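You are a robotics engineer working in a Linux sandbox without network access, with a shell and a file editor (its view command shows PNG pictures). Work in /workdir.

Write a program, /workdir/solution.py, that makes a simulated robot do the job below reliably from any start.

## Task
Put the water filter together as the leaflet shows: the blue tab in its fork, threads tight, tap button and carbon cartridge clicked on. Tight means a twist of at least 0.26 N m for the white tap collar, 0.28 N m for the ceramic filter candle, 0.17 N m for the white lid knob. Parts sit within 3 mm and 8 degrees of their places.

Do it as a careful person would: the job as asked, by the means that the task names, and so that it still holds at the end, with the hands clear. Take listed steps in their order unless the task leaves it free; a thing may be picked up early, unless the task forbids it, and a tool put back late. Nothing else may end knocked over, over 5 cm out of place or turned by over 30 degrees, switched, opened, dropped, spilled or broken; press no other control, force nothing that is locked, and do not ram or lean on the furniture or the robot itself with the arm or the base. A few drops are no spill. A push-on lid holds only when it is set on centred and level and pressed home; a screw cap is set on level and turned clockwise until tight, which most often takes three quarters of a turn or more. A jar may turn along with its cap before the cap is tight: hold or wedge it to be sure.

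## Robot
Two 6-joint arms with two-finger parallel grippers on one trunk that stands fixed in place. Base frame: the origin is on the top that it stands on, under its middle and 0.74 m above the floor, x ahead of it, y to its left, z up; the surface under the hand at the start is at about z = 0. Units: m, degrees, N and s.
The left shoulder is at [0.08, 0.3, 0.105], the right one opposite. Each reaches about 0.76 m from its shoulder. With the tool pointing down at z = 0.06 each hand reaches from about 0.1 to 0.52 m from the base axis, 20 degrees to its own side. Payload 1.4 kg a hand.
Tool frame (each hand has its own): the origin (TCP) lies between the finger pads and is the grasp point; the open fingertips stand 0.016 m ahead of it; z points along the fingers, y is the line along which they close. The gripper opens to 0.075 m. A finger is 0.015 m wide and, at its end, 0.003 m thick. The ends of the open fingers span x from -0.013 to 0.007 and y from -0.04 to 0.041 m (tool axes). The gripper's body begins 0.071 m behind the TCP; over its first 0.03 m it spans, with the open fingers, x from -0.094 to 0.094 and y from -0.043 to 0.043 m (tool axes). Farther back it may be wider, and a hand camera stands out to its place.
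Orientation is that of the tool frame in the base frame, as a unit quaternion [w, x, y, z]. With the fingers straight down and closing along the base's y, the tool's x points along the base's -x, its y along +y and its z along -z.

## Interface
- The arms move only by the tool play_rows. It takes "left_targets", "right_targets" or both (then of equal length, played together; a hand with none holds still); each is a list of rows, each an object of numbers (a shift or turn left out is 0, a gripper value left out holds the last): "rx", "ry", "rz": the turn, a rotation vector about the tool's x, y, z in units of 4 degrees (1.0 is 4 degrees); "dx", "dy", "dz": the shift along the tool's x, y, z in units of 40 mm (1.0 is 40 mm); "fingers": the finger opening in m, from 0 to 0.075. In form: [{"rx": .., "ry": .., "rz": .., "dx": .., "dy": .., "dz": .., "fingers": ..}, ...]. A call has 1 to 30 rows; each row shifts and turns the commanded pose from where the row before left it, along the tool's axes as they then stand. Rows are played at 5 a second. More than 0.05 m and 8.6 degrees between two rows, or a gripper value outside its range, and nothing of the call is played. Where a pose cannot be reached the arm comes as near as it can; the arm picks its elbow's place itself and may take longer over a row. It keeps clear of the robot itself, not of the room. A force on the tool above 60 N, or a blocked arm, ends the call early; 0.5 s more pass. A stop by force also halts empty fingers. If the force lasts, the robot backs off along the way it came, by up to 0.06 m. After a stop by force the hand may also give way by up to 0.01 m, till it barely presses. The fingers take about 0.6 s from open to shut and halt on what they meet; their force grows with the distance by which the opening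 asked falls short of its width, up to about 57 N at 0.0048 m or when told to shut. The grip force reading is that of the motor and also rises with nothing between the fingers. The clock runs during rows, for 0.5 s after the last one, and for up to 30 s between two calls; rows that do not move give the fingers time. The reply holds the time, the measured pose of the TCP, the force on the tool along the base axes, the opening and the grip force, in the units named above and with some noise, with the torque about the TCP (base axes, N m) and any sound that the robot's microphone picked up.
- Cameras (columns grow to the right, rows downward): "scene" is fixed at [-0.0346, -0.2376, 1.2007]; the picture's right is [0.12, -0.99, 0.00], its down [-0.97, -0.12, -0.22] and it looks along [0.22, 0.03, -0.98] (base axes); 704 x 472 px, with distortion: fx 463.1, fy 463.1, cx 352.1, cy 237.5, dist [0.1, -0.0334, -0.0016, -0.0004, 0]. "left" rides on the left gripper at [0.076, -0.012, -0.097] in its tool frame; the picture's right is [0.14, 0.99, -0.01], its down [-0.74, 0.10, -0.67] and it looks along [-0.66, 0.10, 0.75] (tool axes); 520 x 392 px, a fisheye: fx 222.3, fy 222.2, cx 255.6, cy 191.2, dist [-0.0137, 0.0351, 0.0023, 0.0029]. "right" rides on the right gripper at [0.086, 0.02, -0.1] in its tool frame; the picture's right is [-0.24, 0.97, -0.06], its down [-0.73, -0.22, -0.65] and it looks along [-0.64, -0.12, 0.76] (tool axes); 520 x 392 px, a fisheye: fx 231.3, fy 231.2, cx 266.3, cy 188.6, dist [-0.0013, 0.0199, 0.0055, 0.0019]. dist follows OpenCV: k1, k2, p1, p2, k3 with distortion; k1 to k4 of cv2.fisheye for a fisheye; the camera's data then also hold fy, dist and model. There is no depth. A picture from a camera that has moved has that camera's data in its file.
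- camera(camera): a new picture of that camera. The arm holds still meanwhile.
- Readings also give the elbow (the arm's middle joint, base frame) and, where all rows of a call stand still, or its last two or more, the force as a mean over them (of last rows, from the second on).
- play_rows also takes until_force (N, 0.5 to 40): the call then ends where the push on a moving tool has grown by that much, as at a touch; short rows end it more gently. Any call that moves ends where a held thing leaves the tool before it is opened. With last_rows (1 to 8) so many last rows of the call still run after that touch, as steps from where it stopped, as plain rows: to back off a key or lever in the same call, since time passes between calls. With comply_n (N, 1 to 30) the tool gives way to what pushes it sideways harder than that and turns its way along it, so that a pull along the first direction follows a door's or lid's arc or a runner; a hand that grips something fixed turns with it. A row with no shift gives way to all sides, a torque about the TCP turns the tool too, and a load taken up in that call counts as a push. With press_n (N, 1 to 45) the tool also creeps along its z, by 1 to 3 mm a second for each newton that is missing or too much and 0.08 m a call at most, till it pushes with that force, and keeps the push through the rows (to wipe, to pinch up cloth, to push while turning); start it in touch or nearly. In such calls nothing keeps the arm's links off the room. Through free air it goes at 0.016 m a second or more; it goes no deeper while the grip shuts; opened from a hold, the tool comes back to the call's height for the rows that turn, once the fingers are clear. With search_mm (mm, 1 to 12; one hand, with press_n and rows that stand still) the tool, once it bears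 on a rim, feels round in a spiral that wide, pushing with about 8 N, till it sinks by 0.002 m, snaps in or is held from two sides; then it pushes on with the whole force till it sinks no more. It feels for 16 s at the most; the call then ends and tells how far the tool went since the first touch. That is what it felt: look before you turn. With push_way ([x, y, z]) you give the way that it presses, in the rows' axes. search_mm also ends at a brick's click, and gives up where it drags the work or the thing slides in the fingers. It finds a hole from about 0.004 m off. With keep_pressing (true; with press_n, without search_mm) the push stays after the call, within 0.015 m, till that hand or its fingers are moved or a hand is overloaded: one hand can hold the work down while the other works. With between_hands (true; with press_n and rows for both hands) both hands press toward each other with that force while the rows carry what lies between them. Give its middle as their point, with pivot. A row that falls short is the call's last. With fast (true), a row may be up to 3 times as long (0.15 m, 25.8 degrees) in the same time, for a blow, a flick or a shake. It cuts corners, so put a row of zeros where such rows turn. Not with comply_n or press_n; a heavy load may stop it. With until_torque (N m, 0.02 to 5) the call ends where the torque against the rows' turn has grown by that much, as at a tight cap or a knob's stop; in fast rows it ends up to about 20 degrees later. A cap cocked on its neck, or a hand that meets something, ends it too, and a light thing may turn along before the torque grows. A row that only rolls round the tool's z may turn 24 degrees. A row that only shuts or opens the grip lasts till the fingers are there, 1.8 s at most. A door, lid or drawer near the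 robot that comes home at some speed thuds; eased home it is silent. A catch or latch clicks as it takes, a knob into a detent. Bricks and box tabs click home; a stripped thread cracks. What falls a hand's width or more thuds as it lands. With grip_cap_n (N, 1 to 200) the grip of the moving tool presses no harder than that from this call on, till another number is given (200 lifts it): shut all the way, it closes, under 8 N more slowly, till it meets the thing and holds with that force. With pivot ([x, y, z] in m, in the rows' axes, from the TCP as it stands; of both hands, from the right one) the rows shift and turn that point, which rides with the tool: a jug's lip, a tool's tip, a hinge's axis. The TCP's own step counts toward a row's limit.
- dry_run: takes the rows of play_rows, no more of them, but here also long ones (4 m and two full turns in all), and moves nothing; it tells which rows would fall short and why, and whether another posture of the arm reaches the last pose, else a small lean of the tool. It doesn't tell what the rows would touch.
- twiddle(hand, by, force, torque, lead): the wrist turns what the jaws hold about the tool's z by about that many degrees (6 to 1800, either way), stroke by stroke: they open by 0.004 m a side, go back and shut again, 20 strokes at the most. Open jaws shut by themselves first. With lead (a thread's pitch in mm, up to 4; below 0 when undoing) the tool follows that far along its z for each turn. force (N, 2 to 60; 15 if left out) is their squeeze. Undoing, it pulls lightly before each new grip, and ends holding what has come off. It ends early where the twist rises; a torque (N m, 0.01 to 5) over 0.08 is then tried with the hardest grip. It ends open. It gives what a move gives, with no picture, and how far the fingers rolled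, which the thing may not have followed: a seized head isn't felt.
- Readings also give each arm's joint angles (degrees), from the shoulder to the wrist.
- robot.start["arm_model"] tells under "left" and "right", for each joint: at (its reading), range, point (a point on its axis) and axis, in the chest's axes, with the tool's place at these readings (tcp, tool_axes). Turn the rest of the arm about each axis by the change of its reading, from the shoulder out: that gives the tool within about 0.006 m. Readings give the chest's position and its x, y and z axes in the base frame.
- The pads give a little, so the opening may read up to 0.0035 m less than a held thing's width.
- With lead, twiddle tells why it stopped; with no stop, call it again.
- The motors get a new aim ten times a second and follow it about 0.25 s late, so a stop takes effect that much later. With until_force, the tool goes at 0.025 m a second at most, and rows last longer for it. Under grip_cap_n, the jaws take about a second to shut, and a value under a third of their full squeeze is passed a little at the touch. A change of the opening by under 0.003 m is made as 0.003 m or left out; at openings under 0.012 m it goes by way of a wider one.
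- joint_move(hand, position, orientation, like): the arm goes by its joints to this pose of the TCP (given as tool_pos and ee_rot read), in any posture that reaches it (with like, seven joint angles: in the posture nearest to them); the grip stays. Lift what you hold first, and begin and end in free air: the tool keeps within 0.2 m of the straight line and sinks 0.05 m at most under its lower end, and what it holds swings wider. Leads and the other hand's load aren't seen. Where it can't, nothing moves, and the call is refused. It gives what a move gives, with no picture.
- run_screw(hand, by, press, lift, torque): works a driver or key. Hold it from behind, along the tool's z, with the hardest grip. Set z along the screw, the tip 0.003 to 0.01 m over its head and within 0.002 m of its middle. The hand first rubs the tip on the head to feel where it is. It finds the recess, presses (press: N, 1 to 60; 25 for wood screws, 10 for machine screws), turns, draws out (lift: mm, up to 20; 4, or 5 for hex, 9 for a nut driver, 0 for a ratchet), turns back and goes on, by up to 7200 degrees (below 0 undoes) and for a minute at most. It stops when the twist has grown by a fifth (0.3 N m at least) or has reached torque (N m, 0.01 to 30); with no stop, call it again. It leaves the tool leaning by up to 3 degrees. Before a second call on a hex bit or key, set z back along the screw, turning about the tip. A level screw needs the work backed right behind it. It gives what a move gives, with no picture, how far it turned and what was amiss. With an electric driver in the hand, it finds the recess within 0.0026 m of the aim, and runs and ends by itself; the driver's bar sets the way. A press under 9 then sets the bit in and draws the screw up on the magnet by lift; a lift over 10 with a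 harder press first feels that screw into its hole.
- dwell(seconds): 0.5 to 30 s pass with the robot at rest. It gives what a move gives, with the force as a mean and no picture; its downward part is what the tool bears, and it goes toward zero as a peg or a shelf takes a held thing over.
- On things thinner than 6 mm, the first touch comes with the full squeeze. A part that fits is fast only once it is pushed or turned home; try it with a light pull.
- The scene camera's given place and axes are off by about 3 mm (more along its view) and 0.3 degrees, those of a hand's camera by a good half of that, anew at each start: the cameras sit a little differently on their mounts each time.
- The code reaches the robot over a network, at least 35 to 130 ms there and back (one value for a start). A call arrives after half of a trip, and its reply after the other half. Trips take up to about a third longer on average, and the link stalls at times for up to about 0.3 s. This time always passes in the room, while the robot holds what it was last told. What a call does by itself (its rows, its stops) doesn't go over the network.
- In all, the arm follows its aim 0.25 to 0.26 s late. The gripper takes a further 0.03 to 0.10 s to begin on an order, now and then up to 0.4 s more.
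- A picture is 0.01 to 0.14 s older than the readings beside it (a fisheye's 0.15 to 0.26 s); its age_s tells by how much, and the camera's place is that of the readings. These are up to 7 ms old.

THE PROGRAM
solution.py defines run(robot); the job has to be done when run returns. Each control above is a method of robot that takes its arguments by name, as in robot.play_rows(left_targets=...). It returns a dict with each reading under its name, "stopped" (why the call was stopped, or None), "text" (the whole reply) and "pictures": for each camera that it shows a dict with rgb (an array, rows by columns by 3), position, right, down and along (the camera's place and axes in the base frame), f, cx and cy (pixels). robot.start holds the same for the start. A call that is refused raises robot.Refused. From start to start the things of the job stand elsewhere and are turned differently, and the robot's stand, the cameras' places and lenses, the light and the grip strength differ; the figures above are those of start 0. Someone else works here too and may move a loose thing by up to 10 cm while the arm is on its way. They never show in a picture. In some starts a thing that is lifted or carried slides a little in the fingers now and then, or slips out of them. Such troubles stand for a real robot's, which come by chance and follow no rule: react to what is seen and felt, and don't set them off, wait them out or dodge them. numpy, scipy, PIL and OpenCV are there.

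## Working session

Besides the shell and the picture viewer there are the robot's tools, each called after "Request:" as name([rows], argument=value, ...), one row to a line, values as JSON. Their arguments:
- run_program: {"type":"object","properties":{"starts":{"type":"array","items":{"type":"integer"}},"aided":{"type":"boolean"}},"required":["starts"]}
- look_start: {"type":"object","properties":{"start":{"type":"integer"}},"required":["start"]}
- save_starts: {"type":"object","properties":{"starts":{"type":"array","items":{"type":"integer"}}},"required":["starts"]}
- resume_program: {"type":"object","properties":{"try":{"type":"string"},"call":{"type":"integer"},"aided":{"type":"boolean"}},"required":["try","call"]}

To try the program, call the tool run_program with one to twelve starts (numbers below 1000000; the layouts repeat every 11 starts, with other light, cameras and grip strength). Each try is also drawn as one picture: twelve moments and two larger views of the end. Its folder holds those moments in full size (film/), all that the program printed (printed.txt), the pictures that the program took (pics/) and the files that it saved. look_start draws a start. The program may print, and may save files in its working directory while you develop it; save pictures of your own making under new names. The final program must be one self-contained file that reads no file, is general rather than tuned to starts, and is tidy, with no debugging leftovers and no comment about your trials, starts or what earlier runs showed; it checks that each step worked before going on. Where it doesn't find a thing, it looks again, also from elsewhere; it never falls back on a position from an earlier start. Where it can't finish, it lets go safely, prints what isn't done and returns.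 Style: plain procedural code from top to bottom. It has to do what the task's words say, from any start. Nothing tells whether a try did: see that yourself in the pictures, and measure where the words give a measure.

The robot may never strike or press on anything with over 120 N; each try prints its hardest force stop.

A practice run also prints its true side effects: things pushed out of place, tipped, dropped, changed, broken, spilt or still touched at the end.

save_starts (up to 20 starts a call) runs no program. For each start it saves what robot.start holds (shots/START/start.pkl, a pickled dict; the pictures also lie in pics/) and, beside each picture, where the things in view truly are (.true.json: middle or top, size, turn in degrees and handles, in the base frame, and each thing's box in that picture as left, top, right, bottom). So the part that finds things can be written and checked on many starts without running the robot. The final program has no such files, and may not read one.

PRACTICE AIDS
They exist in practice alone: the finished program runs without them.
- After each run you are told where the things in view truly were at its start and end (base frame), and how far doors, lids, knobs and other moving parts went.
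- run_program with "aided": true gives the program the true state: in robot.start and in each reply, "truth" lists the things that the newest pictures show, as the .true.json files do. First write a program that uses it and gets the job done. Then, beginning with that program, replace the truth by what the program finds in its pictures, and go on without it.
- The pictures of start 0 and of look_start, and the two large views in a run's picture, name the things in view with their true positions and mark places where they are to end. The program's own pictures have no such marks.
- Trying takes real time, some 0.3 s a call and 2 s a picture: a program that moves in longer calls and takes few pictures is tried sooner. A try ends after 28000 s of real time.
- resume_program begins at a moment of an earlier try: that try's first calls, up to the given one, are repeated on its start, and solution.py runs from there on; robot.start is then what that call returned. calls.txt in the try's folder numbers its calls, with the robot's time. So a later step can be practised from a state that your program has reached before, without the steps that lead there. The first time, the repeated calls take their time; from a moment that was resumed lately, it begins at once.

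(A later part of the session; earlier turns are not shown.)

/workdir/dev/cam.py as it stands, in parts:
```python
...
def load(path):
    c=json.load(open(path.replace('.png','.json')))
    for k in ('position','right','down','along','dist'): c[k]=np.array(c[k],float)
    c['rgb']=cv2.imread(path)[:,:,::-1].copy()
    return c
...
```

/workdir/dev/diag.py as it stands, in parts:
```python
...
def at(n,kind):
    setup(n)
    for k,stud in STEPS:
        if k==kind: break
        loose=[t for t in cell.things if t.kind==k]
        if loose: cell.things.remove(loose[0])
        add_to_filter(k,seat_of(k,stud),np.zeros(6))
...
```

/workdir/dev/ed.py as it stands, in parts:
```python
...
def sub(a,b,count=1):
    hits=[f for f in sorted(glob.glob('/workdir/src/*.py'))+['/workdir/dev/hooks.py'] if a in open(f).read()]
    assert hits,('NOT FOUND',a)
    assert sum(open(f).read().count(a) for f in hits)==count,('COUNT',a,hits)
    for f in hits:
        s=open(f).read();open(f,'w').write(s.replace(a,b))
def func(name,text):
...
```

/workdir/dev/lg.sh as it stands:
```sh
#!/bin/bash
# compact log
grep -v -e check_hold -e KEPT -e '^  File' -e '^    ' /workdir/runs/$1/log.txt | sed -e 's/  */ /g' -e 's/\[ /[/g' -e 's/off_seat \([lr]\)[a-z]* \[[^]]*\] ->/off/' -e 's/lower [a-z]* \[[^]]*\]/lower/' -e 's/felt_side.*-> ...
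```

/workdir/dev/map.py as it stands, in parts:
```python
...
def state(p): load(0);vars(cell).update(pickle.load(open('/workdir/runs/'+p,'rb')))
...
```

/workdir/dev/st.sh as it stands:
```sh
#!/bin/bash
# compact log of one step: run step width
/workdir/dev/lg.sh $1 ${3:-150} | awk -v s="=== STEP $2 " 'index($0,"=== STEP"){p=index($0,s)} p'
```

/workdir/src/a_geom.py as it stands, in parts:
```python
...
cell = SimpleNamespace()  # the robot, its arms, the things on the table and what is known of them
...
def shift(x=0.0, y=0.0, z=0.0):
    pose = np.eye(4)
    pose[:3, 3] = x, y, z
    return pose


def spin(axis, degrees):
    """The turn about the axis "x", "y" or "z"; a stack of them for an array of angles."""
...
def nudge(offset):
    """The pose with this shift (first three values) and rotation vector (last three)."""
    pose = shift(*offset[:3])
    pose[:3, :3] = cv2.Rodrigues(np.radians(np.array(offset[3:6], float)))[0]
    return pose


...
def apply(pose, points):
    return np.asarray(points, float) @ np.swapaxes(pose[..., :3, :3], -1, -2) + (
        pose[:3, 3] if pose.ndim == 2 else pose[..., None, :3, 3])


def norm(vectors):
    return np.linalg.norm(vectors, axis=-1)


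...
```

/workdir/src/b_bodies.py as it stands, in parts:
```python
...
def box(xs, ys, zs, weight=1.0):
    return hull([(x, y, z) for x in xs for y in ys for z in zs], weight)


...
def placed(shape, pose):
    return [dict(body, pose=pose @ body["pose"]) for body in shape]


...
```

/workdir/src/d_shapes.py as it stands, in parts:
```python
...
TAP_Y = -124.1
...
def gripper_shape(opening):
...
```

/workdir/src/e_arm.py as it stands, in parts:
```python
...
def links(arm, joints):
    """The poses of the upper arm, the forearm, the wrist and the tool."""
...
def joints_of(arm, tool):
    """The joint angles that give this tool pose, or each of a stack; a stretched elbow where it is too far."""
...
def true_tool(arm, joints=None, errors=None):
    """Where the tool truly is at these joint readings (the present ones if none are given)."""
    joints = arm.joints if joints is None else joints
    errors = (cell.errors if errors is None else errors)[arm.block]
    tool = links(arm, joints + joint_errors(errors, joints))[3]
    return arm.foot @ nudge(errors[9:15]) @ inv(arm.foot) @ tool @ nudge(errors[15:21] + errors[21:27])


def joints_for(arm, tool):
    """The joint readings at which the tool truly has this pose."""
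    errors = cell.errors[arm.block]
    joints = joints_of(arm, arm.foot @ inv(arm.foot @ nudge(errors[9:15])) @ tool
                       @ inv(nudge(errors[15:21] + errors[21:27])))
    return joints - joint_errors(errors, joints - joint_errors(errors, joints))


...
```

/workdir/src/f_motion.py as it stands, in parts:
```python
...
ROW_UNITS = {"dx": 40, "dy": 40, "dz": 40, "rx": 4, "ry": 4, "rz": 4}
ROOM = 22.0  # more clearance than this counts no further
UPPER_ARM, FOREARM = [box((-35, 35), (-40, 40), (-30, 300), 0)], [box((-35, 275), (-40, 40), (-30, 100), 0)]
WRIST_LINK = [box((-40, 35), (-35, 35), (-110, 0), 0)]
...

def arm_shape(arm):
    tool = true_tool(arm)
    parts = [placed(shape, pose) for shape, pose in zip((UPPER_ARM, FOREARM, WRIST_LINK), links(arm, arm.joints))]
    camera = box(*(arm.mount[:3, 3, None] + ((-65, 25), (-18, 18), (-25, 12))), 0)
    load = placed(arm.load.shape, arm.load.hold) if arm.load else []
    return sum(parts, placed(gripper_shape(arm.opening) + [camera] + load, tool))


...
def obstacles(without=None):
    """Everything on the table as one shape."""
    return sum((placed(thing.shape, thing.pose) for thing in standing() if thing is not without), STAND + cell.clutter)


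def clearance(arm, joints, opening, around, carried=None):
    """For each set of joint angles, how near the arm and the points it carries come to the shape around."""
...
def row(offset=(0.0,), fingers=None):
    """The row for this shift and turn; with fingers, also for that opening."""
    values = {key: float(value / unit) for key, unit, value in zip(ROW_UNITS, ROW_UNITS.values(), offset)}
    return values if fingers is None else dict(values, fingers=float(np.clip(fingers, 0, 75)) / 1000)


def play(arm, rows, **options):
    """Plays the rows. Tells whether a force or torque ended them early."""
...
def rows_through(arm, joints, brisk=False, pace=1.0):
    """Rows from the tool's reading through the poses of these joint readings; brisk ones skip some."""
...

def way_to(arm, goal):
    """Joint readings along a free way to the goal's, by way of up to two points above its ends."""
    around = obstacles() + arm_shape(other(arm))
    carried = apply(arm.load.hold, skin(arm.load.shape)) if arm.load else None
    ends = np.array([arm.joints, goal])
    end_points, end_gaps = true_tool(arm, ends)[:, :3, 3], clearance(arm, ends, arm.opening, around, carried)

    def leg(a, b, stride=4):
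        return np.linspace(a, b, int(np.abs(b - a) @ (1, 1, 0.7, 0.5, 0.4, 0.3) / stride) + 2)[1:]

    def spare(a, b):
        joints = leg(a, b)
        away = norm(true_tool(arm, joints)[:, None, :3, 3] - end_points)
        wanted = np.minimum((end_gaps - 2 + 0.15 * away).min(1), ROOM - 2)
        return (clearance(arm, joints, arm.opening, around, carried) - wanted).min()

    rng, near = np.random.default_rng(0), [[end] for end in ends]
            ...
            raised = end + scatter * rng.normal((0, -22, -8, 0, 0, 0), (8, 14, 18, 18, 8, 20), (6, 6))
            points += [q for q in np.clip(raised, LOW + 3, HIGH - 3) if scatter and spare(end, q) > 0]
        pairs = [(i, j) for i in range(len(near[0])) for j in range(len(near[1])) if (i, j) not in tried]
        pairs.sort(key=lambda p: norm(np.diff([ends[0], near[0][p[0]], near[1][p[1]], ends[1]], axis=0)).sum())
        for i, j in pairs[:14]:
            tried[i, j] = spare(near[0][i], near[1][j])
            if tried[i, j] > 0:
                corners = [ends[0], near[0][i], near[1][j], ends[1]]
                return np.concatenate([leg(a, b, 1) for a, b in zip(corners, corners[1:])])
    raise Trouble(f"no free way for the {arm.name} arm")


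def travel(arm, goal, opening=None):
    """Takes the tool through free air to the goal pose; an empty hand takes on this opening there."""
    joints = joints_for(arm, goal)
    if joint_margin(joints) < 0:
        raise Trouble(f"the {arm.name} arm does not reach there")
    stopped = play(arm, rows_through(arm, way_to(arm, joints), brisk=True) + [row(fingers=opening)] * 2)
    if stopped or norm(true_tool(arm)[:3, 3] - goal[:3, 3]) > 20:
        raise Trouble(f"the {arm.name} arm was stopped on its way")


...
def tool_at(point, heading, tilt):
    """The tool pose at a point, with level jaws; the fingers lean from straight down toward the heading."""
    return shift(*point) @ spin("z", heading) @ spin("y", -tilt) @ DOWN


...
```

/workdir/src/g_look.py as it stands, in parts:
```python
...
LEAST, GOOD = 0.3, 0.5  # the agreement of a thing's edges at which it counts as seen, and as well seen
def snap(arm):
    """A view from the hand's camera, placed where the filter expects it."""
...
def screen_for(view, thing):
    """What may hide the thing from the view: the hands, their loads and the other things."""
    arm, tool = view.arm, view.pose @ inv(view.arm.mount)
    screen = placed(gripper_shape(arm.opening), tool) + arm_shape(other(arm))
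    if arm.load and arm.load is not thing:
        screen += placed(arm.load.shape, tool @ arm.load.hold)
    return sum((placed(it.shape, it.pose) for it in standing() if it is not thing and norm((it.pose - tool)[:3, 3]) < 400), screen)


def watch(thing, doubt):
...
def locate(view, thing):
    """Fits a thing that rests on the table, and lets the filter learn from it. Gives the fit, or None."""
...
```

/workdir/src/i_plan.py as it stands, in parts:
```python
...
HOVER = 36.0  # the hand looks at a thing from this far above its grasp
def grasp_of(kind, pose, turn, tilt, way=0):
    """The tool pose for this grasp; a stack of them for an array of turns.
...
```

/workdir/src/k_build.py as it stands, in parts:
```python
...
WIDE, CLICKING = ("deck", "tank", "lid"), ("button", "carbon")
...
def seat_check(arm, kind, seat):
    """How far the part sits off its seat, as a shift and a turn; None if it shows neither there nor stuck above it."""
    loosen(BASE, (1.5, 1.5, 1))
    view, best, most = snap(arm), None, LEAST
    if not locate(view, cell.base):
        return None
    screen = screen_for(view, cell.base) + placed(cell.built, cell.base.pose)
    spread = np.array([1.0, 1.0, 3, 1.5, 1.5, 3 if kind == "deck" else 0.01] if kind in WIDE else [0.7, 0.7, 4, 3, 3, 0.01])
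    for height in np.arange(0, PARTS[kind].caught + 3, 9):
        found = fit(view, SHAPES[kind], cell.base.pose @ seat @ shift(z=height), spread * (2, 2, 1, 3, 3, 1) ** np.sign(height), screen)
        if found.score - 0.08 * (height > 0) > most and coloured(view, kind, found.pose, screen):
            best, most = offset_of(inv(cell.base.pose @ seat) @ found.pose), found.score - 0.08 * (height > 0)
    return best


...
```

```bash
cd /workdir && cat src/e_arm.py; cat dev/map.py
```

```text
# ---------------------------------------------------------------- the arms and their errors
# The readings come from the motors, so the hands truly stand off them. A Kalman filter learns that
# from every fit of a thing. Its state, cell.errors, holds a block for each arm and some for the things.

DOWN = np.diag([-1.0, 1.0, -1.0, 1.0])
WRIST = shift(-44, 0, -166.3)
LOW = np.array([-148.0, -88, 28, -88, 2, -118])  # the elbow is kept short of stretched
HIGH = np.array([173.0, 118, 175, 88, 178, 118])
PLAY_DOUBT = [0.6, 0.6, 0.6, 0.2, 0.2, 0.2]
ARM_DOUBT = ([1, 1.5, 1.5, 2.5, 2, 2]  # joint zeros
             + [0.5, 0.5, 0.7]  # sag of the three pitch joints
             + [12, 12, 8, 0.7, 1.5, 0.3]  # the arm's foot
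             + [1.5, 1.5, 1.5, 0.4, 0.4, 0.4]  # the tool on the wrist
             + PLAY_DOUBT)  # play, anew in each picture
# x, y and turn of the loose thing in view and of the filter's base; how a thing's size and lean seem in one picture
THING, BASE, LOOKS = (slice(2 * len(ARM_DOUBT) + k, 2 * len(ARM_DOUBT) + k + 3) for k in (0, 3, 6))
TABLE, SIZE = LOOKS.stop, LOOKS.stop + 1  # the table's height, and all things' size in percent


def links(arm, joints):
    """The poses of the upper arm, the forearm, the wrist and the tool."""
    q = np.moveaxis(joints, -1, 0)
    upper = arm.foot @ spin("z", -arm.side * q[0]) @ shift(20, 0, 105) @ spin("y", q[1])
    fore = upper @ shift(z=264) @ spin("y", q[2] - 90)
    wrist = fore @ shift(245, 0, 60) @ spin("y", q[3] - 90)
    hand = wrist @ shift(z=-74) @ spin("x", arm.side * (q[4] - 90)) @ spin("z", arm.side * q[5])
    return upper, fore, wrist, hand @ DOWN @ inv(WRIST)


def joints_of(arm, tool):
    """The joint angles that give this tool pose, or each of a stack; a stretched elbow where it is too far."""
    wrist = inv(arm.foot) @ tool @ WRIST @ DOWN
    heading = bearing(wrist[..., :3, 3])
    wrist = spin("z", -heading) @ wrist
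    swing = np.degrees(np.arcsin(np.clip(-wrist[..., 1, 2], -1, 1)))
    pitch = np.arctan2(wrist[..., 0, 2], wrist[..., 2, 2])
    roll = bearing((spin("x", -swing) @ spin("y", -np.degrees(pitch)) @ wrist)[..., :3, 0])
    out, up = wrist[..., 0, 3] - 20 + 74 * np.sin(pitch), wrist[..., 2, 3] - 105 + 74 * np.cos(pitch)
    fore = np.hypot(245, 60)
    cosine = (out ** 2 + up ** 2 - 264 ** 2 - fore ** 2) / (2 * 264 * fore)
    bend = np.arccos(np.clip(cosine, -1, 1))
    shoulder = np.degrees(np.arctan2(out, up) - np.arctan2(fore * np.sin(bend), 264 + fore * np.cos(bend)))
    elbow = np.degrees(bend + np.arctan2(60, 245))
    return np.stack([-arm.side * heading, shoulder, elbow, np.degrees(pitch) + 180 - shoulder - elbow,
                     90 + arm.side * swing, arm.side * roll], -1)


def joint_margin(joints):
    return np.minimum(joints - LOW, HIGH - joints).min(-1)


def joint_errors(errors, joints):
    sag = np.zeros(joints.shape)
    sag[..., 1:4] = errors[6:9] * np.sin(np.radians(np.cumsum(joints[..., 1:4], -1)))
    return errors[:6] + sag


def true_tool(arm, joints=None, errors=None):
    """Where the tool truly is at these joint readings (the present ones if none are given)."""
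    joints = arm.joints if joints is None else joints
    errors = (cell.errors if errors is None else errors)[arm.block]
    tool = links(arm, joints + joint_errors(errors, joints))[3]
    return arm.foot @ nudge(errors[9:15]) @ inv(arm.foot) @ tool @ nudge(errors[15:21] + errors[21:27])


def joints_for(arm, tool):
    """The joint readings at which the tool truly has this pose."""
    errors = cell.errors[arm.block]
    joints = joints_of(arm, arm.foot @ inv(arm.foot @ nudge(errors[9:15])) @ tool
                       @ inv(nudge(errors[15:21] + errors[21:27])))
    return joints - joint_errors(errors, joints - joint_errors(errors, joints))


def forget(part, doubts):
    """Starts this part of the filter's state anew, at zero."""
    cell.errors[part] = cell.doubt[part, :] = cell.doubt[:, part] = 0
    cell.doubt[part, part] = np.diag(np.square(doubts))


def loosen(part, doubts):
    cell.doubt[part, part] += np.diag(np.square(doubts))


def note(reply):
    """Takes over the readings of a reply."""
    cell.reply = reply
    cell.heard += str(reply.get("heard", ""))
    for arm in cell.arms:
        arm.read = shift(*np.array(reply[arm.name + "_tool_pos"]) * 1000)
        arm.read[:3, :3] = Rotation.from_quat(np.roll(reply[arm.name + "_ee_rot"], -1)).as_matrix()
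        arm.joints = joints_of(arm, arm.read)
        arm.opening = reply[arm.name + "_opening"] * 1000
        arm.force = np.array(reply.get(arm.name + "_mean force", reply[arm.name + "_contact_force"]))
        arm.torque = np.array(reply[arm.name + "_wrist_torque"])


def set_up(robot):
    """The arms, their cameras' true places on the hands, and the filter."""
    count = len(ARM_DOUBT)
    cell.robot, cell.heard, cell.count, cell.built, cell.covered = robot, "", 0, SHAPES["base"], 0
    cell.things, cell.mistaken, cell.fitted = [], [], []
    cell.base = cell.watched = cell.size = cell.loose = None  # loose: a part that rests on the filter, not yet checked
    cell.arms = [SimpleNamespace(name=name, side=side, foot=shift(60, 300 * side), load=None, calibrated=False,
                                 strain=0.0, shunned=[], block=slice(i * count, (i + 1) * count))
                 for i, (name, side) in enumerate((("left", 1), ("right", -1)))]
    cell.errors = np.zeros(SIZE + 1)
    cell.doubt = np.diag(np.square(ARM_DOUBT * 2 + [0] * 9 + [5, 2.0]))
    note(robot.start)
    for arm in cell.arms:
        view = prepare(robot.start["pictures"][arm.name])
        fingers = match(view, finger_edges(arm.opening), arm.read, np.eye(6, 3) * 1.5)
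        arm.bracket = inv(arm.read) @ view.pose
        arm.mount = inv(fingers.pose) @ view.pose if fingers.score > 0.5 else arm.bracket
        slopes = slopes_of(lambda errors: true_tool(arm, errors=errors)[:3, 3], cell.errors)
        gain = cell.doubt @ slopes.T @ inv(slopes @ cell.doubt @ slopes.T + 4.0 ** 2 * np.eye(3))
        cell.doubt -= gain @ slopes @ cell.doubt
exec(open('/workdir/dev/diag.py').read().split("\nif __name__")[0])
def state(p): load(0);vars(cell).update(pickle.load(open('/workdir/runs/'+p,'rb')))
def draw():
    im=np.full(MAP.shape[:2]+(3,),255,np.uint8);im[~cell.bare]=(220,220,220)
    im[cell.clutter[0]['map']==0]=(0,160,255);im[cell.clutter[1]['map']==0]=(0,0,200)
    im[distances(STAND,MAP+10*UP)<=0]=(90,90,90)
    for t in cell.things: im[np.min([distances(placed(t.shape,t.pose),MAP+(cell.errors[TABLE]+z)*UP) for z in(3,10,50)],0)<=1]=(255,120,0)
    im=np.ascontiguousarray(im[::-1,::-1])
    for t in cell.things:
        u=(t.pose[:2,3]-MAP[0,0,:2])/PITCH;cv2.putText(im,t.kind[:4],(im.shape[1]-int(u[1])-12,im.shape[0]-int(u[0])),0,0.4,(0,0,0),1)
    return im
```

```bash
cd /workdir && sed -n 96,112p runs/056_start0/log.txt | cut -c1-420; cat runs/056_start0/printed.txt | head; ls runs/056_start0/pics | tail -80 | tr '\n' ' '; cat dev/diag.py | head -30
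```

```text
[173|337]   bear 12 -2.1 moved [-0.2  0.7 -0.1] [-0.1 -0.  -1.9] F[ 1.  -0.7 10. ] T[-0.07, -0.31, 0.21] o29.4 z101.1 [0. 0. 1. 4. 2. 0.]
[174|338]   bear 12 -3.0 moved [-0.1  0.2 -0. ] [ 0.3 -0.  -2.3] F[0.8 0.3 9.5] T[-0.09, -0.26, 0.37] o29.4 z101.1 [0. 0. 1. 4. 2. 0.]
[175|340]   bear 12 -1.5 moved [-0.5  1.5 -0.1] [ 0.1 -0.  -1.9] F[ 1.4 -0.2  9.5] T[0.16, -0.03, 0.42] o29.4 z101.0 [0. 0. 1. 4. 2. 0.]
[178|343] seat_check right collar [   0.  -124.1   77.8] -> [-0.  -0.5 -0.6 -0.4  0.3  0. ]
[178|343] base est [ 427.2 -190.7    1.4] -88.7 size 0.997 true [ 396. -199.   64.] tilt 0 yaw -88.0 [0.0, 0.129] [(array([ 298., -195.,   89.]), 0, 44.0, [0.078, 0.099])]
[178|343] KEPT s3.pkl
[178|343] === STEP 3 ('button', 0)
[178|343] next_carry button [ 303.5 -193.5  105.1] -> (button[372. -70.   1.] plan(left w0 t36 -70>20 sFalse m24) None)
[189|364] calibrate left -> None base est [ 425.9 -190.9    1.8] -88.3 size 0.995 true [ 396. -199.   64.] tilt 0 yaw -88.0 [0.0, 0.129]
[190|364]   >> stops so far: 1, the hardest at 88 N | stopped in row 5 (left hand): the force on the tool passed its limit at 88 N (the readings are from after the stop); the commanded pose is now the measured one | stops so far=1, the hardest at 88 N | stopped in row 5 (left hand)=the force on the tool passed its limit at 88 N (the readings a
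button: the left arm was stopped on its way
[191|366]   >> stops so far: 1, the hardest at 88 N | stops so far=1, the hardest at 88 N
[192|367]   >> stops so far: 1, the hardest at 88 N | stops so far=1, the hardest at 88 N
[193|368]   >> stops so far: 1, the hardest at 88 N | stops so far=1, the hardest at 88 N
[194|370]   >> stops so far: 1, the hardest at 88 N | stops so far=1, the hardest at 88 N
[195|371]   >> stops so far: 1, the hardest at 88 N | stops so far=1, the hardest at 88 N
[196|378]   >> stops so far: 1, the hardest at 88 N | stops so far=1, the hardest at 88 N
259_left.json 259_left.png 271_left.json 271_left.png 273_left.json 273_left.png 275_left.json 275_left.png 282_left.json 282_left.png 288_left.json 288_left.png 292_right.json 292_right.png 294_right.json 294_right.png 302_right.json 302_right.png 304_right.json 304_right.png 306_right.json 306_right.png 308_right.json 308_right.png 313_right.json 313_right.png 315_right.json 315_right.png 323_right.json 323_right.png 325_right.json 325_right.png 327_right.json 327_right.png 329_right.json 329_right.png 337_right.json 337_right.png 346_right.json 346_right.png 348_right.json 348_right.png 350_right.json 350_right.png 364_scene.json 364_scene.png 367_right.json 367_right.png 369_right.json 369_right.png 378_right.json 378_right.png 380_right.json 380_right.png 382_right.json 382_right.png 386_right.json 386_right.png 391_right.json 391_right.png 393_right.json 393_right.png 395_right.json 395_right.png 403_scene.json 403_scene.png 406_right.json 406_right.png 408_right.json 408_right.png 411_scene.json 411_scene.png 416_scene.json 416_scene.png 419_scene.json 419_scene.png 422_right.json 422_right.png 424_right.json 424_right.png exec(open('/workdir/dev/plan.py').read().split("if __name__")[0])
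def at(n,kind):
    setup(n)
    for k,stud in STEPS:
        if k==kind: break
        loose=[t for t in cell.things if t.kind==k]
        if loose: cell.things.remove(loose[0])
        add_to_filter(k,seat_of(k,stud),np.zeros(6))
def diag(t,tilts,turns,ways=(0,),top=4):
    o=[];pose=t.pose
    groups={'clut0':cell.clutter[:1],'clut1':cell.clutter[1:],'stand':STAND,'table':[],**{x.kind+str(x.number):placed(x.shape,x.pose) for x in cell.things if x is not t}}
    for arm in cell.arms:
      for way in ways:
        for tilt in tilts:
            tools=grasp_of(t.kind,pose,turns,tilt,way);J=np.array([joints_for(arm,shift(z=l)@tools) for l in (0,HOVER)]);m=joint_margin(J).min(0)
            ok=m>-8
            if not ok.any(): continue
            g=np.full(len(m),-99.);g[ok]=clearance(arm,J[:,ok].reshape(-1,6),open_width(t.kind),obstacles(t)).reshape(2,-1).min(0)
            i=np.minimum(m,g).argmax();o.append((min(m[i],g[i]),arm,way,tilt,turns[i],m[i],g[i],J[:,i]))
    for _,arm,way,tilt,turn,m,g,J in sorted(o,key=lambda x:-x[0])[:top]:
        c={k:round(clearance(arm,J,open_width(t.kind),v).min(),1) for k,v in groups.items()}
        print('  ',arm.name,way,tilt,turn,f'm{m:.0f} g{g:.1f}',J[0].round(),{k:float(v) for k,v in c.items() if v<c['table'] or k=='table'})
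if __name__=='__main__':
  for n,kind,xy in((7,'lid',(685,566)),(3,'seal',(135,-320)),(6,'candle',(520,106)),(2,'candle',(596,-17))):
    at(n,kind);t=min([t for t in cell.things if t.kind==kind],key=lambda t:norm(t.pose[:2,3]-xy));print(n,kind,t.pose[:2,3],bearing(t.pose[:3,2]))
    if t.lying: diag(t,np.arange(38,143,4),np.arange(-24,25,6.),(0,180,24,-24,156,204))
    else: diag(t,np.arange(-48,69,4),TURNS)
```

```bash
cd /workdir && cat > /tmp/c1.py <<'E'
exec(open('/workdir/dev/map.py').read())
import json
state('056_start0/s3.pkl')
j=json.load(open('runs/056_start0/pics/189_left.json'))
arm=cell.arms[0]
cam=np.eye(4);cam[:3,0]=j['right'];cam[:3,1]=j['down'];cam[:3,2]=j['along'];cam[:3,3]=np.array(j['position'])*1000
arm.joints=joints_of(arm,cam@inv(arm.bracket));print(arm.joints,true_tool(arm)[:3,3],arm.opening)
r=cell.arms[1];r.joints=joints_for(r,r.foot @ spin("z", 55 * r.side) @ tool_at((290, 0, 260), 0, 40))
t=[t for t in cell.things if t.kind=='button'][0]
goal=shift(z=HOVER)@grasp_of('button',t.pose,-70,36)
q=joints_for(arm,goal);print(q)
W=way_to(arm,q)
rows=rows_through(arm,W,brisk=True)
here=links(arm,arm.joints)[3]
for rw in rows:
    here=here@nudge([rw[k]*u for k,u in ROW_UNITS.items()]);J=joints_of(arm,here)
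    print(J.round(),true_tool(arm,J)[:3,3].round(),clearance(arm,J[None],arm.opening,obstacles()).round(1))
E
python3 /tmp/c1.py
```

```text
Traceback (most recent call last):
  File "/tmp/c1.py", line 4, in <module>
    j=json.load(open('runs/056_start0/pics/189_left.json'))
                ~~~~^^^^^^^^^^^^^^^^^^^^^^^^^^^^^^^^^^^^^^
FileNotFoundError: [Errno 2] No such file or directory: 'runs/056_start0/pics/189_left.json'
```

```bash
cd /workdir && ls runs/056_start0/pics | grep png | sed -n 40,75p | tr '\n' ' '
```

```text
192_right.png 197_right.png 211_right.png 215_left.png 217_left.png 219_left.png 221_left.png 223_left.png 232_scene.png 236_left.png 238_left.png 246_left.png 248_left.png 250_left.png 252_left.png 259_left.png 271_left.png 273_left.png 275_left.png 282_left.png 288_left.png 292_right.png 294_right.png 302_right.png 304_right.png 306_right.png 308_right.png 313_right.png 315_right.png 323_right.png 325_right.png 327_right.png 329_right.png 337_right.png 346_right.png 348_right.png 
```

```bash
cd /workdir && sed -i 's/189_left/223_left/' /tmp/c1.py && python3 /tmp/c1.py
```

```text
[53.65 29.6  55.53 56.4  88.19  1.75] [ 353.65 -110.16  199.72] 75.0
[ 46.82  26.6   91.76  27.9   76.62 -19.1 ]
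[52. 29. 67. 48. 85. -5.] [ 365. -103.  155.] [22.]
[ 50.  28.  78.  39.  81. -11.] [371. -91. 112.] [21.5]
[ 47.  27.  88.  31.  78. -17.] [372. -74.  69.] [3.8]
[ 47.  27.  92.  28.  77. -19.] [371. -67.  56.] [-0.4]
```

```bash
cd /workdir && cat dev/plan.py && cat > /tmp/c2.py <<'E'
exec(open('/workdir/dev/map.py').read())
for n in range(11):
    at(n,'collar')
    b=cell.base.pose;tap=apply(b,(0,TAP_Y,0))
    print(n,b[:2,3].round(),'tap',tap[:2].round(),'dist base',[round(norm(b[:3,3]-a.foot[:3,3])) for a in cell.arms],'tap',[round(norm(tap-a.foot[:3,3])) for a in cell.arms],round(cell.size,2))
E
python3 /tmp/c2.py
```

```text
exec(open('/workdir/dev/scn.py').read());exec(open('/workdir/src/z_run.py').read())
def setup(n):
    S=load(n);vars(cell).update(pickle.load(open(f'/tmp/cell{n}.pkl','rb')));s,T=truths(S['truth'])
    for k,q in T:
        if missing(k) and k!='candle' and all(norm(q[:2,3]-t.pose[:2,3])>25 for t in cell.things): cell.things.append(new_thing(k,shift(z=-q[2,3])@q@grow(cell.size/s)))
    cell.studs = sorted(STUDS, key=lambda stud: -sum(norm(apply(cell.base.pose, (*stud, 0)) - arm.foot[:3, 3]) for arm in cell.arms))
def tag(p): return f'{p.arm.name[0]}{p.merit:.0f}t{p.tilt:.0f}'+(f'/{p.stroke:.0f}' if p.stroke else '')
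if __name__=='__main__':
  for n in map(int,sys.argv[1:]):
    setup(n);out=[];t0=time.time()
    for kind,stud in STEPS:
        seat=seat_of(kind,stud);loose=[t for t in cell.things if t.kind==kind];o='none'
        if loose:
            o=''
            try:
                while True:
                    t,p,stop=next_carry(kind,cell.base.pose@seat);o+=tag(p)
                    if stop is None: break
                    o+=f'({t.pose[0,3]:.0f},{t.pose[1,3]:.0f})>';t.pose=stop;t.stopovers+=1
            except Trouble: t=loose[0];o+='FAIL'+str([t.pose[:2,3].round().tolist() for t in loose])
            cell.things.remove(t)
        if kind in TWISTS:
            name = "candle's top" if kind == "candle" else kind
            try:
                a,tilt,turn,stroke=best_hand(lambda turn,tilt:grasp_of(name,cell.base.pose@seat@shift(z=3),turn,tilt),PARTS[name].tilts,(0,20),PARTS[name].width*cell.size+14,True);o+=f'+{a.name[0]}t{tilt:.0f}/{stroke:.0f}'
            except Trouble: o+='+FAIL'
        add_to_filter(kind,seat,np.zeros(6));out.append(kind[:3]+':'+o)
    print(n,cell.base.pose[:2,3].round(),f'{time.time()-t0:.0f}s',' '.join(out),flush=True)
0 [ 433. -184.] tap [ 310. -202.] dist base [611, 390] tap [561, 269] 1.0
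1 [399. -79.] tap [278. -75.] dist base [509, 405] tap [434, 313] 0.98
2 [391.  64.] tap [281.  77.] dist base [406, 492] tap [313, 437] 0.89
3 [439. -33.] tap [325. -63.] dist base [504, 463] tap [449, 356] 0.94
4 [374. 135.] tap [256. 136.] dist base [355, 536] tap [256, 478] 0.95
5 [382. 241.] tap [275. 256.] dist base [328, 630] tap [220, 596] 0.87
6 [366.   6.] tap [249. -20.] dist base [425, 433] tap [371, 338] 0.97
7 [391. 197.] tap [279. 239.] dist base [347, 598] tap [227, 582] 0.97
8 [379.  36.] tap [273.  61.] dist base [414, 463] tap [321, 419] 0.87
9 [329. 235.] tap [212. 245.] dist base [277, 598] tap [162, 566] 0.95
10 [360. 248.] tap [245. 228.] dist base [304, 624] tap [199, 559] 0.94
```

```bash
cd /workdir && dev/st.sh 056_start1 6 200 | grep -v "stops so\|in reach" | tail -22; echo; dev/st.sh 056_start4 0 170 | grep -v "stops so\|in reach" | head -70
```

```text
deck: the deck does not show in its place
[343|619] survey (base) -> None missing ['deck']
[343|619] best_hand fn (20 32 44 56 68) (0) 45 True -> (right 32 -170.0 120.0)
[346|630] seat_check right deck [0. 0. 112.9] -> None
[348|636] seat_check right deck [0. 0. 112.9] -> None
[359|664] survey (deck) -> None missing ['deck']
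[359|664] best_hand fn (20 32 44 56 68) (0) 45 True -> (right 32 -170.0 120.0)
[362|673] seat_check right deck [0. 0. 112.9] -> None
[364|679] seat_check right deck [0. 0. 112.9] -> None
deck: the deck does not show in its place
[372|694] survey (base) -> None missing ['deck']
[372|694] best_hand fn (20 32 44 56 68) (0) 45 True -> (right 32 -170.0 120.0)
[375|705] seat_check right deck [0. 0. 112.9] -> None
[377|711] seat_check right deck [0. 0. 112.9] -> None
[388|739] survey (deck) -> None missing ['deck']
[388|739] best_hand fn (20 32 44 56 68) (0) 45 True -> (right 32 -170.0 120.0)
[391|748] seat_check right deck [0. 0. 112.9] -> None
[393|754] seat_check right deck [0. 0. 112.9] -> None
deck: the deck does not show in its place
[393|754] FAILED deck Trouble('the deck could not be fitted')
[393|754] END failed ['deck']
real 842 cpu 100 {'play_rows': [174, 292, 491], 'camera': [99, 66, 0], 'dry_run': [8, 1, 0], 'play_rows+press': [44, 155, 91], 'play_rows+load': [44, 107, 103], 'play_rows+press+load': [25, 105, 74]}

[5|10] === STEP 0 ('seal', 0)
[5|10] next_carry seal [256.3 136.2 67.8] -> (seal[233. 500. 0.] plan(left w0 t20 60>50 sFalse m33) None)
[16|48] calibrate left -> None base est [372.8 138.4 -1.9] -90.8 size 0.952 true [347. 131. 55.] tilt 0 yaw -91.0 [-0.007, 0.117]
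[21|53] barred left [231.2 502.2 14.7] -> False
[21|53] go_above seal[232. 504. -2.] plan(left w0 t20 60>50 sFalse m33) -> True
[24|59] lower 3 -> 4.5 F[0.6 0. 4.8] T[0.02, 0.07, 0.05] o44.0 z13.3
[26|64] grip left seal 0 -> None F[-0.3 -0.2 1.4] T[0.01, 0.03, -0.01] o18.2 z13.5
[29|70] off [-0.9 -0.1 34. -0.2 -0.3 -0.1]
[31|72] off [-0.5 -0.8 24.5 -0.1 0.7 -0.3]
[33|75] off [0.3 -0.2 22. 0.1 -0.1 0.2]
[35|81] lower 2 -> 16.9 F[-0.2 -0.9 3.7] T[0.05, 0.0, 0.02] o18.2 z98.5
[38|86] best_hand fn (8 14 20 28) (-6 15 36) 36.4 True -> (left 28 120.0 110.0)
[53|115] lower 4 -> 3.8 F[-0.3 0.7 5.5] T[0.05, 0.04, 0.02] o18.7 z101.0
[60|128] lower 4 -> 3.3 F[-0.4 -0.9 4.9] T[-0.01, 0.04, 0.04] o18.7 z100.4
[61|129] best_hand fn (8 14 20 28 36 44) (0 33) 25.6 False -> (left 20 50.0 0.0)
[69|142] lower 5 -> 13.2 F[-0.1 0.1 6.6] T[0.05, -0.02, -0.02] o21.6 z99.7
[71|148] lower 5 -> 12.7 F[-0.8 0.7 6.2] T[-0.01, 0.01, 0.0] o24.5 z99.2
[72|149] bear 7 0 moved [0.3 0.8 -0.9] [0.3 0.1 0. ] F[-2. 0.9 6.2] T[0.0, 0.0, -0.04] o24.5 z98.3 
[75|152] seat_check left seal [0. -124.1 71.5] -> [0.4 0.3 12.5 1.5 -2.4 -0. ]
[75|152] best_hand fn (20 32 44 56 68) (0) 45 True -> (left 20 110.0 120.0)
[77|155] seat_check left seal [0. -124.1 71.5] -> [0.6 0.6 12.2 3.3 -2.6 -0. ]
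[79|160] seat_check left seal [0. -124.1 71.5] -> [0.5 0.5 12.8 2.4 -2.8 0. ]
[79|160] best_hand fn (8 14 20 28) (-6 15 36) 36.5 True -> (left 28 120.0 110.0)
[94|193] lower 4 -> 1.2 F[-0.7 0.9 5.8] T[0.04, -0.06, 0.01] o17.8 z98.3
[101|206] lower 4 -> 1.4 F[-0.6 -0.7 5.6] T[-0.07, -0.01, 0.01] o17.6 z98.6
[102|207] best_hand fn (8 14 20 28 36 44) (0 33) 25.6 False -> (left 20 50.0 0.0)
[110|220] lower 5 -> 11.4 F[0.1 0.1 6.8] T[0.04, -0.01, 0.0] o21.8 z97.8
[112|225] lower 5 -> 11.1 F[0.1 -0. 6.6] T[0.03, -0.02, -0.03] o24.6 z97.5
[113|227] bear 7 0 moved [-0.1 0.1 -0.4] [0.4 -0. -0. ] F[-1.1 0.7 6.9] T[-0.03, -0.03, -0.01] o24.6 z97.1 
[116|229] seat_check left seal [0. -124.1 71.5] -> [0. 0.4 11.4 3.5 -2.7 -0. ]
[116|229] best_hand fn (20 32 44 56 68) (0) 45 True -> (left 20 110.0 120.0)
[118|233] seat_check left seal [0. -124.1 71.5] -> [0.2 0.4 11.1 3.8 -2.8 0. ]
[120|238] seat_check left seal [0. -124.1 71.5] -> [0.1 0.4 11.2 1.9 -3.5 -0. ]
[120|238] best_hand fn (8 14 20 28) (-6 15 36) 36.5 True -> (left 28 120.0 110.0)
[135|270] lower 4 -> 0.9 F[-1.9 1.1 5.7] T[0.02, -0.02, -0.05] o17.8 z98.0
[142|283] lower 4 -> 1.6 F[-0.9 0. 5.8] T[-0.08, 0.0, 0.0] o17.6 z98.7
[143|284] best_hand fn (8 14 20 28 36 44) (0 33) 25.6 False -> (left 20 50.0 0.0)
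[151|297] lower 5 -> 10.9 F[-0. -0.3 6.5] T[0.06, 0.04, 0.0] o21.8 z97.3
[153|302] lower 5 -> 10.4 F[-0.9 0.2 6.5] T[0.02, 0.04, -0.01] o24.3 z96.8
[154|304] bear 7 0 moved [0.1 0. -0.4] [0.2 0. 0. ] F[-1.8 0.8 6.6] T[-0.02, 0.05, 0.0] o24.3 z96.3 
[157|307] seat_check left seal [0. -124.1 71.5] -> [-0.1 0.6 7.9 -1.2 1.1 0. ]
[157|307] best_hand fn (20 32 44 56 68) (0) 45 True -> (left 20 110.0 120.0)
[159|310] seat_check left seal [0. -124.1 71.5] -> [0.1 0.3 10.1 5.7 -3.4 -0. ]
[161|315] seat_check left seal [0. -124.1 71.5] -> [0.3 0.1 8.4 3. 1.1 -0. ]
[165|324] lower 3 -> -0.6 F[0.5 -0.8 1. ] T[0.0, 0.06, 0.02] o44.6 z83.5
[166|327] grip left seal 0 -> None F[0.1 -0.3 0.2] T[-0.05, 0.0, 0.01] o27.8 z83.6
seal: the seal did not sit well
[173|340] survey (base seal) -> None missing []
[179|356] lower -> 9.0 F[0. -0.4 5.9] T[0.04, -0.1, 0.01] o27.8 z12.3
[182|359] set_down left [140. -20. -3.4] -80.0 -> None
[182|359] next_carry seal [255.9 138.2 65.1] -> (seal[139. -19. -3.] plan(left w0 t20 -80>50 sFalse m33) None)
[186|363] barred left [139.2 -16.4 13.7] -> False
[186|363] go_above seal[140. -19. -3.] plan(left w0 t20 -80>50 sFalse m33) -> True
[189|369] lower 3 -> 4.9 F[0. -0.3 4.5] T[0.04, -0.02, -0.04] o44.8 z12.6
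[190|372] grip left seal 0 -> None F[-0.2 0.1 4.2] T[0.02, 0.0, -0.04] o18.1 z12.5
[193|376] off [-0.1 -0.3 32.2 0.4 -0.3 0.4]
[195|379] off [1. -1.2 24. -0.3 0.2 -0.1]
[197|381] off [0.1 0.5 22. 0.1 0.5 0.4]
[199|388] lower 2 -> 16.8 F[-0.9 0.2 3.8] T[0.05, 0.0, 0.05] o18.2 z98.6
[202|392] best_hand fn (8 14 20 28) (-6 15 36) 36.5 True -> (left 28 130.0 120.0)
[218|424] lower 4 -> 1.5 F[-0.7 0. 5.6] T[0.03, 0.0, 0.02] o17.9 z98.5
[226|438] lower 4 -> 1.5 F[-0.4 -1.1 5.5] T[-0.02, -0.02, 0.03] o17.9 z98.6
[227|439] best_hand fn (8 14 20 28 36 44) (0 33) 25.6 False -> (left 20 50.0 0.0)
[235|453] lower 5 -> 12.2 F[0.2 0.1 6.9] T[0.03, -0.03, 0.02] o21.1 z98.5
[237|458] lower 5 -> 11.4 F[-1. 0.7 6.6] T[0.06, 0.03, 0.01] o24.0 z97.7
[238|460] bear 7 0 moved [0.3 0.3 -0.1] [0.2 -0.2 0.1] F[-1.4 0.8 6.8] T[-0.06, -0.02, -0.01] o24.0 z97.6 
[241|462] seat_check left seal [0. -124.1 71.5] -> [0.3 0.4 11.7 1.3 -0.9 0. ]
[241|462] best_hand fn (20 32 44 56 68) (0) 45 True -> (left 20 110.0 120.0)
[243|466] seat_check left seal [0. -124.1 71.5] -> [0.4 0.6 11.2 2.2 -1.4 -0. ]
[245|471] seat_check left seal [0. -124.1 71.5] -> [0.2 0.4 11.7 1.2 -2.2 0. ]
```

```bash
cd /workdir && for s in 0 1 2; do dev/st.sh 056_start$s 0 120 | grep "lower\|bear\|seat_check"; echo; done; dev/st.sh 056_start4 0 120 | grep "lower\|bear\|seat_check" | tail -32;  cat dev/fv.py
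```

```text
[29|70] lower 3 -> 5.9 F[0.3 0.5 4.8] T[-0.1, 0.11, -0.01] o45.9 z18.3
[42|92] lower 2 -> 17.3 F[1. 0.3 3.7] T[-0.03, 0.03, -0.01] o14.2 z107.3
[60|126] lower 4 -> 1.7 F[0.4 0.6 5.4] T[-0.03, -0.01, -0.03] o19.0 z107.0
[67|139] lower 4 -> 1.7 F[-0.2 -0.5 5.6] T[-0.05, -0.06, 0.02] o19.2 z106.9
[78|157] lower 5 -> 5.5 F[-0.8 0.2 5.1] T[-0.05, 0.04, -0.02] o22.2 z99.6
[79|158] bear 7 0 moved [0.1 -0. -3.4] [-0.2 0.1 0.1] F[-1.2 -0.2 4. ] T[-0.03, -0.03, 0.0] o22.2 z96.2 
[82|161] seat_check right seal [0. -124.1 71.5] -> [-0. 0.3 1.2 -0.8 -0.2 -0. ]

[24|58] lower 3 -> 4.4 F[-2.2 2. 4.3] T[-0.06, 0.11, 0.0] o45.0 z11.6
[32|76] lower 2 -> 18.0 F[0.7 0.9 3.7] T[0.0, 0.04, 0.0] o16.4 z101.0
[50|110] lower 4 -> 1.6 F[-0.6 1.6 5.7] T[0.0, 0.03, 0.02] o18.7 z100.9
[57|122] lower 4 -> 1.3 F[-0.7 -1.3 6.3] T[-0.06, 0.08, 0.04] o19.0 z100.6
[67|136] lower 5 -> 0.8 F[-0.8 -0.9 5.9] T[-0.01, 0.06, 0.0] o22.9 z89.0
[68|137] bear 7 0 moved [0.9 -1.1 -0.3] [-0.2 0. -0.2] F[-1.6 -1.1 6.6] T[-0.01, -0.01, -0.01] o22.9 z88.7 
[71|140] seat_check right seal [0. -124.1 71.5] -> [0.1 0.2 1.1 0.7 -0.3 -0. ]

[22|58] lower 3 -> 6.6 F[-0.3 -1.1 4.7] T[0.0, 0.17, 0.06] o42.8 z15.4
[30|74] lower 2 -> 16.1 F[-1.1 -1.1 3. ] T[-0.01, 0.0, 0.04] o12.0 z95.9
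[48|108] lower 4 -> 3.5 F[-0.1 2.6 5.8] T[-0.04, 0.05, -0.02] o17.2 z97.2
[55|120] lower 4 -> 2.8 F[-0.3 -0.4 5.9] T[-0.05, 0.03, 0.0] o17.2 z96.6
[64|134] lower 5 -> 11.4 F[-0.3 -0.7 6.2] T[-0.04, 0.03, 0.02] o20.3 z95.2
[66|139] lower 5 -> 9.2 F[-0.6 -1. 6.4] T[-0.03, 0.01, 0.04] o23.1 z93.0
[67|141] bear 7 0 moved [0.3 -1.2 -2.2] [-0.5 0.1 0. ] F[-1.3 -1.9 5.6] T[-0.02, 0.04, -0.05] o23.1 z90.8 
[70|143] seat_check right seal [0. -124.1 71.5] -> [-0.3 0.2 6.7 -0.2 1.1 -0. ]
[72|147] seat_check right seal [0. -124.1 71.5] -> [-0.3 0.3 6.9 0.8 1.6 -0. ]
[74|152] seat_check right seal [0. -124.1 71.5] -> [-0.4 0.2 7.5 -0.5 4.1 -0. ]
[89|183] lower 4 -> 1.4 F[0.1 2.1 5.2] T[0.03, 0.05, 0.01] o17.4 z95.1
[96|195] lower 4 -> 1.6 F[-0.8 -1.2 5.1] T[-0.06, 0.06, -0.02] o17.4 z95.4
[105|208] lower 5 -> 7.0 F[0.5 0.3 4.9] T[-0.04, 0.04, -0.03] o20.4 z90.8
[106|209] bear 7 0 moved [0.1 -0.7 -2.7] [-0.5 0. -0.2] F[-1.6 -3.2 5.7] T[0.05, 0.03, 0.01] o20.4 z88.1 
[109|212] seat_check right seal [0. -124.1 71.5] -> [0. 0.3 0.5 1.1 -0.6 -0. ]

[325|621] seat_check left seal [0. -124.1 71.5] -> [0.1 0.3 9.9 6. -3.6 -0. ]
[327|626] seat_check left seal [0. -124.1 71.5] -> [0.2 -0. 8.3 2.7 -0. -0. ]
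[331|636] lower 3 -> -0.5 F[0.4 -0.6 1.1] T[0.0, 0.02, 0.01] o45.1 z84.9
[345|668] lower -> 10.9 F[-0.2 1.9 5.6] T[0.0, 0.08, -0.01] o27.4 z12.7
[355|681] lower 3 -> 5.3 F[-0.2 -0.6 4.8] T[0.07, -0.05, 0.01] o44.3 z12.8
[367|701] lower 2 -> 17.0 F[-0.5 -0.1 4.1] T[0.02, -0.03, 0.03] o17.4 z98.6
[385|737] lower 4 -> 4.4 F[-0.4 0.5 5.3] T[-0.02, 0.0, -0.01] o18.7 z101.3
[392|749] lower 4 -> 4.7 F[-0.2 -0.9 5.5] T[-0.03, 0.01, -0.01] o18.7 z101.6
[401|764] lower 5 -> 13.3 F[-0.5 0.4 6. ] T[0.02, 0.03, -0.03] o21.8 z99.5
[403|769] lower 5 -> 12.9 F[-0.3 0.1 6.2] T[0.05, -0.04, -0.02] o24.5 z99.1
[404|771] bear 7 0 moved [0.6 0.8 -1.3] [0.1 0.1 0. ] F[-1.4 0.6 5.3] T[-0.01, 0.0, -0.01] o24.6 z97.8 
[407|773] seat_check left seal [0. -124.1 71.5] -> [0.2 0.4 11.6 -0. 0.1 -0. ]
[409|776] seat_check left seal [0. -124.1 71.5] -> [0.1 0.3 11.3 0.8 0.6 -0. ]
[411|782] seat_check left seal [0. -124.1 71.5] -> [0.4 0.1 11.6 -0.6 -0.2 -0. ]
[426|814] lower 4 -> 1.3 F[-1. 1.2 5.8] T[-0.04, 0.05, -0.01] o18.7 z98.2
[433|826] lower 4 -> 1.6 F[-0.5 -0.9 5.3] T[-0.06, 0.02, 0.0] o18.6 z98.5
[442|840] lower 5 -> 11.7 F[-0.1 0. 6.7] T[0.01, 0.01, 0.01] o21.6 z97.9
[444|846] lower 5 -> 11.3 F[-0.3 0.1 6.6] T[-0.01, -0.01, 0.02] o24.5 z97.5
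[445|847] bear 7 0 moved [0.3 0.2 -0.3] [0.2 0. -0.1] F[-1.8 1. 6.7] T[-0.01, 0.02, 0.02] o24.5 z97.2 
[448|850] seat_check left seal [0. -124.1 71.5] -> [0.1 0.3 11. 3.4 -2.5 0. ]
[450|854] seat_check left seal [0. -124.1 71.5] -> [0.2 0.3 10.7 3.4 -2.1 0. ]
[452|858] seat_check left seal [0. -124.1 71.5] -> [0.2 0.1 10.9 2.2 -3.1 0. ]
[467|891] lower 4 -> 1.2 F[-0.8 0.8 5.8] T[-0.02, -0.07, 0.02] o18.7 z98.1
[474|904] lower 4 -> 1.4 F[-0.6 -0.5 5.6] T[0.03, -0.05, -0.02] o18.6 z98.3
[483|918] lower 5 -> 10.6 F[-0.1 0.3 6.6] T[0.01, 0.04, -0.01] o21.8 z96.8
[485|923] lower 5 -> 10.3 F[-0.4 0.4 6.7] T[0.0, -0.01, 0.0] o24.6 z96.5
[486|925] bear 7 0 moved [0.2 0.2 -0.2] [0.1 0.1 0. ] F[-1.1 0.6 7.2] T[-0.06, 0.01, -0.03] o24.6 z96.3 
[489|927] seat_check left seal [0. -124.1 71.5] -> [0.2 0.6 10.2 7.2 -6.3 0. ]
[491|931] seat_check left seal [0. -124.1 71.5] -> [0.2 0.3 10. 5.3 -3.2 0. ]
[493|936] seat_check left seal [0. -124.1 71.5] -> [0.3 0.2 8.2 2.3 0.8 -0. ]
[497|946] lower 3 -> -0.1 F[0.3 -0.5 1. ] T[0.04, 0.04, 0.01] o44.6 z85.3
[512|978] lower -> 5.9 F[0.1 -0.5 5.6] T[0.08, -0.08, 0.02] o27.7 z12.5
# contact sheet of fit overlays by call range: run c0 c1 [run c0 c1 ...]
import sys,pickle,cv2,numpy as np
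from types import SimpleNamespace
ims=[];a=sys.argv[1:]
for r,c0,c1 in zip(a[::3],a[1::3],a[2::3]):
    F=pickle.load(open(f'/workdir/runs/{r}/fits.pkl','rb'))
    for i,f in enumerate(F):
        if int(c0)<=f['call']<=int(c1):
            W=cv2.imread(f'/workdir/runs/{r}/fits{i//20:02d}.jpg');k=i%20;ims.append(W[k//5*300:k//5*300+300,k%5*300:k%5*300+300])
ims=ims[:25];n=min(len(ims),5)
W=np.zeros((300*((len(ims)+4)//5),300*n,3),np.uint8)
for i,im in enumerate(ims): W[i//5*300:i//5*300+300,i%5*300:i%5*300+300]=im
cv2.imwrite('/tmp/v.jpg',W)
```

```bash
cd /workdir && cp -r src old/v8 && cat dev/ed.py && cat > /tmp/e1.py <<'E'
exec(open('/workdir/dev/ed.py').read())
func('arm_shape','''def arm_shape(arm, joints=None):
    joints = arm.joints if joints is None else joints
    parts = [placed(shape, pose) for shape, pose in zip((UPPER_ARM, FOREARM, WRIST_LINK), links(arm, joints))]
    camera = box(*(arm.mount[:3, 3, None] + ((-65, 25), (-18, 18), (-25, 12))), 0)
    load = placed(arm.load.shape, arm.load.hold) if arm.load else []
    return sum(parts, placed(gripper_shape(arm.opening) + [camera] + load, true_tool(arm, joints)))
''')
sub('''def way_to(arm, goal):
    """Joint readings along a free way to the goal's, by way of up to two points above its ends."""
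''','''def way_to(arm, goal, opening):
    """Joint readings along a free way to the goal's, by way of up to two points above its ends.
    The way comes in two halves; the second is for fingers with this opening."""
''')
sub('''    end_points, end_gaps = true_tool(arm, ends)[:, :3, 3], clearance(arm, ends, arm.opening, around, carried)
''','''    openings, end_points = (arm.opening, opening), true_tool(arm, ends)[:, :3, 3]
    end_gaps = np.concatenate([clearance(arm, ends[[k]], openings[k], around, carried) for k in (0, 1)])
''')
sub('''        wanted = np.minimum((end_gaps - 2 + 0.15 * away).min(1), ROOM - 2)
        return (clearance(arm, joints, arm.opening, around, carried) - wanted).min()
''','''        wanted, half = np.minimum((end_gaps - 2 + 0.15 * away).min(1), ROOM - 2), away.argmin(1)
        return min((clearance(arm, joints[half == k], openings[k], around, carried) - wanted[half == k]).min() for k in set(half))
''')
sub('''                return np.concatenate([leg(a, b, 1) for a, b in zip(corners, corners[1:])])
''','''                way = np.concatenate([leg(a, b, 1) for a, b in zip(corners, corners[1:])])
                return np.split(way, [max(norm(true_tool(arm, way)[:, None, :3, 3] - end_points).argmin(1).argmax(), 1)])
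''')
sub('''    """Takes the tool through free air to the goal pose; an empty hand takes on this opening there."""''','''    """Takes the tool through free air to the goal pose; an empty hand takes on this opening half way."""''')
sub('''    stopped = play(arm, rows_through(arm, way_to(arm, joints), brisk=True) + [row(fingers=opening)] * 2)
''','''    halves = way_to(arm, joints, arm.opening if opening is None else opening)
    rows = rows_through(arm, np.concatenate(halves), brisk=True)
    if opening is not None:
        rows.insert(len(rows_through(arm, halves[0], brisk=True)) - 1, row(fingers=opening))
    stopped = play(arm, rows + [row()] * 2)
''')
sub('''    view, best, most = snap(arm), None, LEAST
    if not locate(view, cell.base):
        return None
''','''    view, best, most = snap(arm), None, LEAST
    locate(view, cell.base)
''')
sub('''    if arm.load and arm.load is not thing:
        screen += placed(arm.load.shape, tool @ arm.load.hold)
''','''    if arm.load and arm.load is not thing:
        screen += placed(arm.load.shape, tool @ arm.load.hold)
    if thing is cell.base and cell.loose and cell.loose.kind in WIDE:
        screen += placed(thing.shape[len(cell.built):], thing.pose)
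''')
E
python3 /tmp/e1.py; grep -n "screen_for\|way_to" src/*.py
```

```text
import glob
def sub(a,b,count=1):
    hits=[f for f in sorted(glob.glob('/workdir/src/*.py'))+['/workdir/dev/hooks.py'] if a in open(f).read()]
    assert hits,('NOT FOUND',a)
    assert sum(open(f).read().count(a) for f in hits)==count,('COUNT',a,hits)
    for f in hits:
        s=open(f).read();open(f,'w').write(s.replace(a,b))
def func(name,text):
    import re
    for f in sorted(glob.glob('/workdir/src/*.py')):
        s=open(f).read();m=re.search(r'^def '+name+r'\(.*?(?=\n\n\n\S|\n?\Z)',s,re.S|re.M)
        if m:
            new=s[:m.start()]+text.strip('\n')+s[m.end():] if text.strip() else s[:m.start()].rstrip('\n')+s[m.end():]
            open(f,'w').write(new);return
    assert 0,('NO FUNC',name)
src/f_motion.py:145:def way_to(arm, goal, opening):
src/f_motion.py:185:    halves = way_to(arm, joints, arm.opening if opening is None else opening)
src/g_look.py:17:def screen_for(view, thing):
src/g_look.py:54:    screen, best, most = screen_for(view, thing), (None, None), 0.0
src/k_build.py:207:    screen = screen_for(view, cell.base) + placed(cell.built, cell.base.pose)
```

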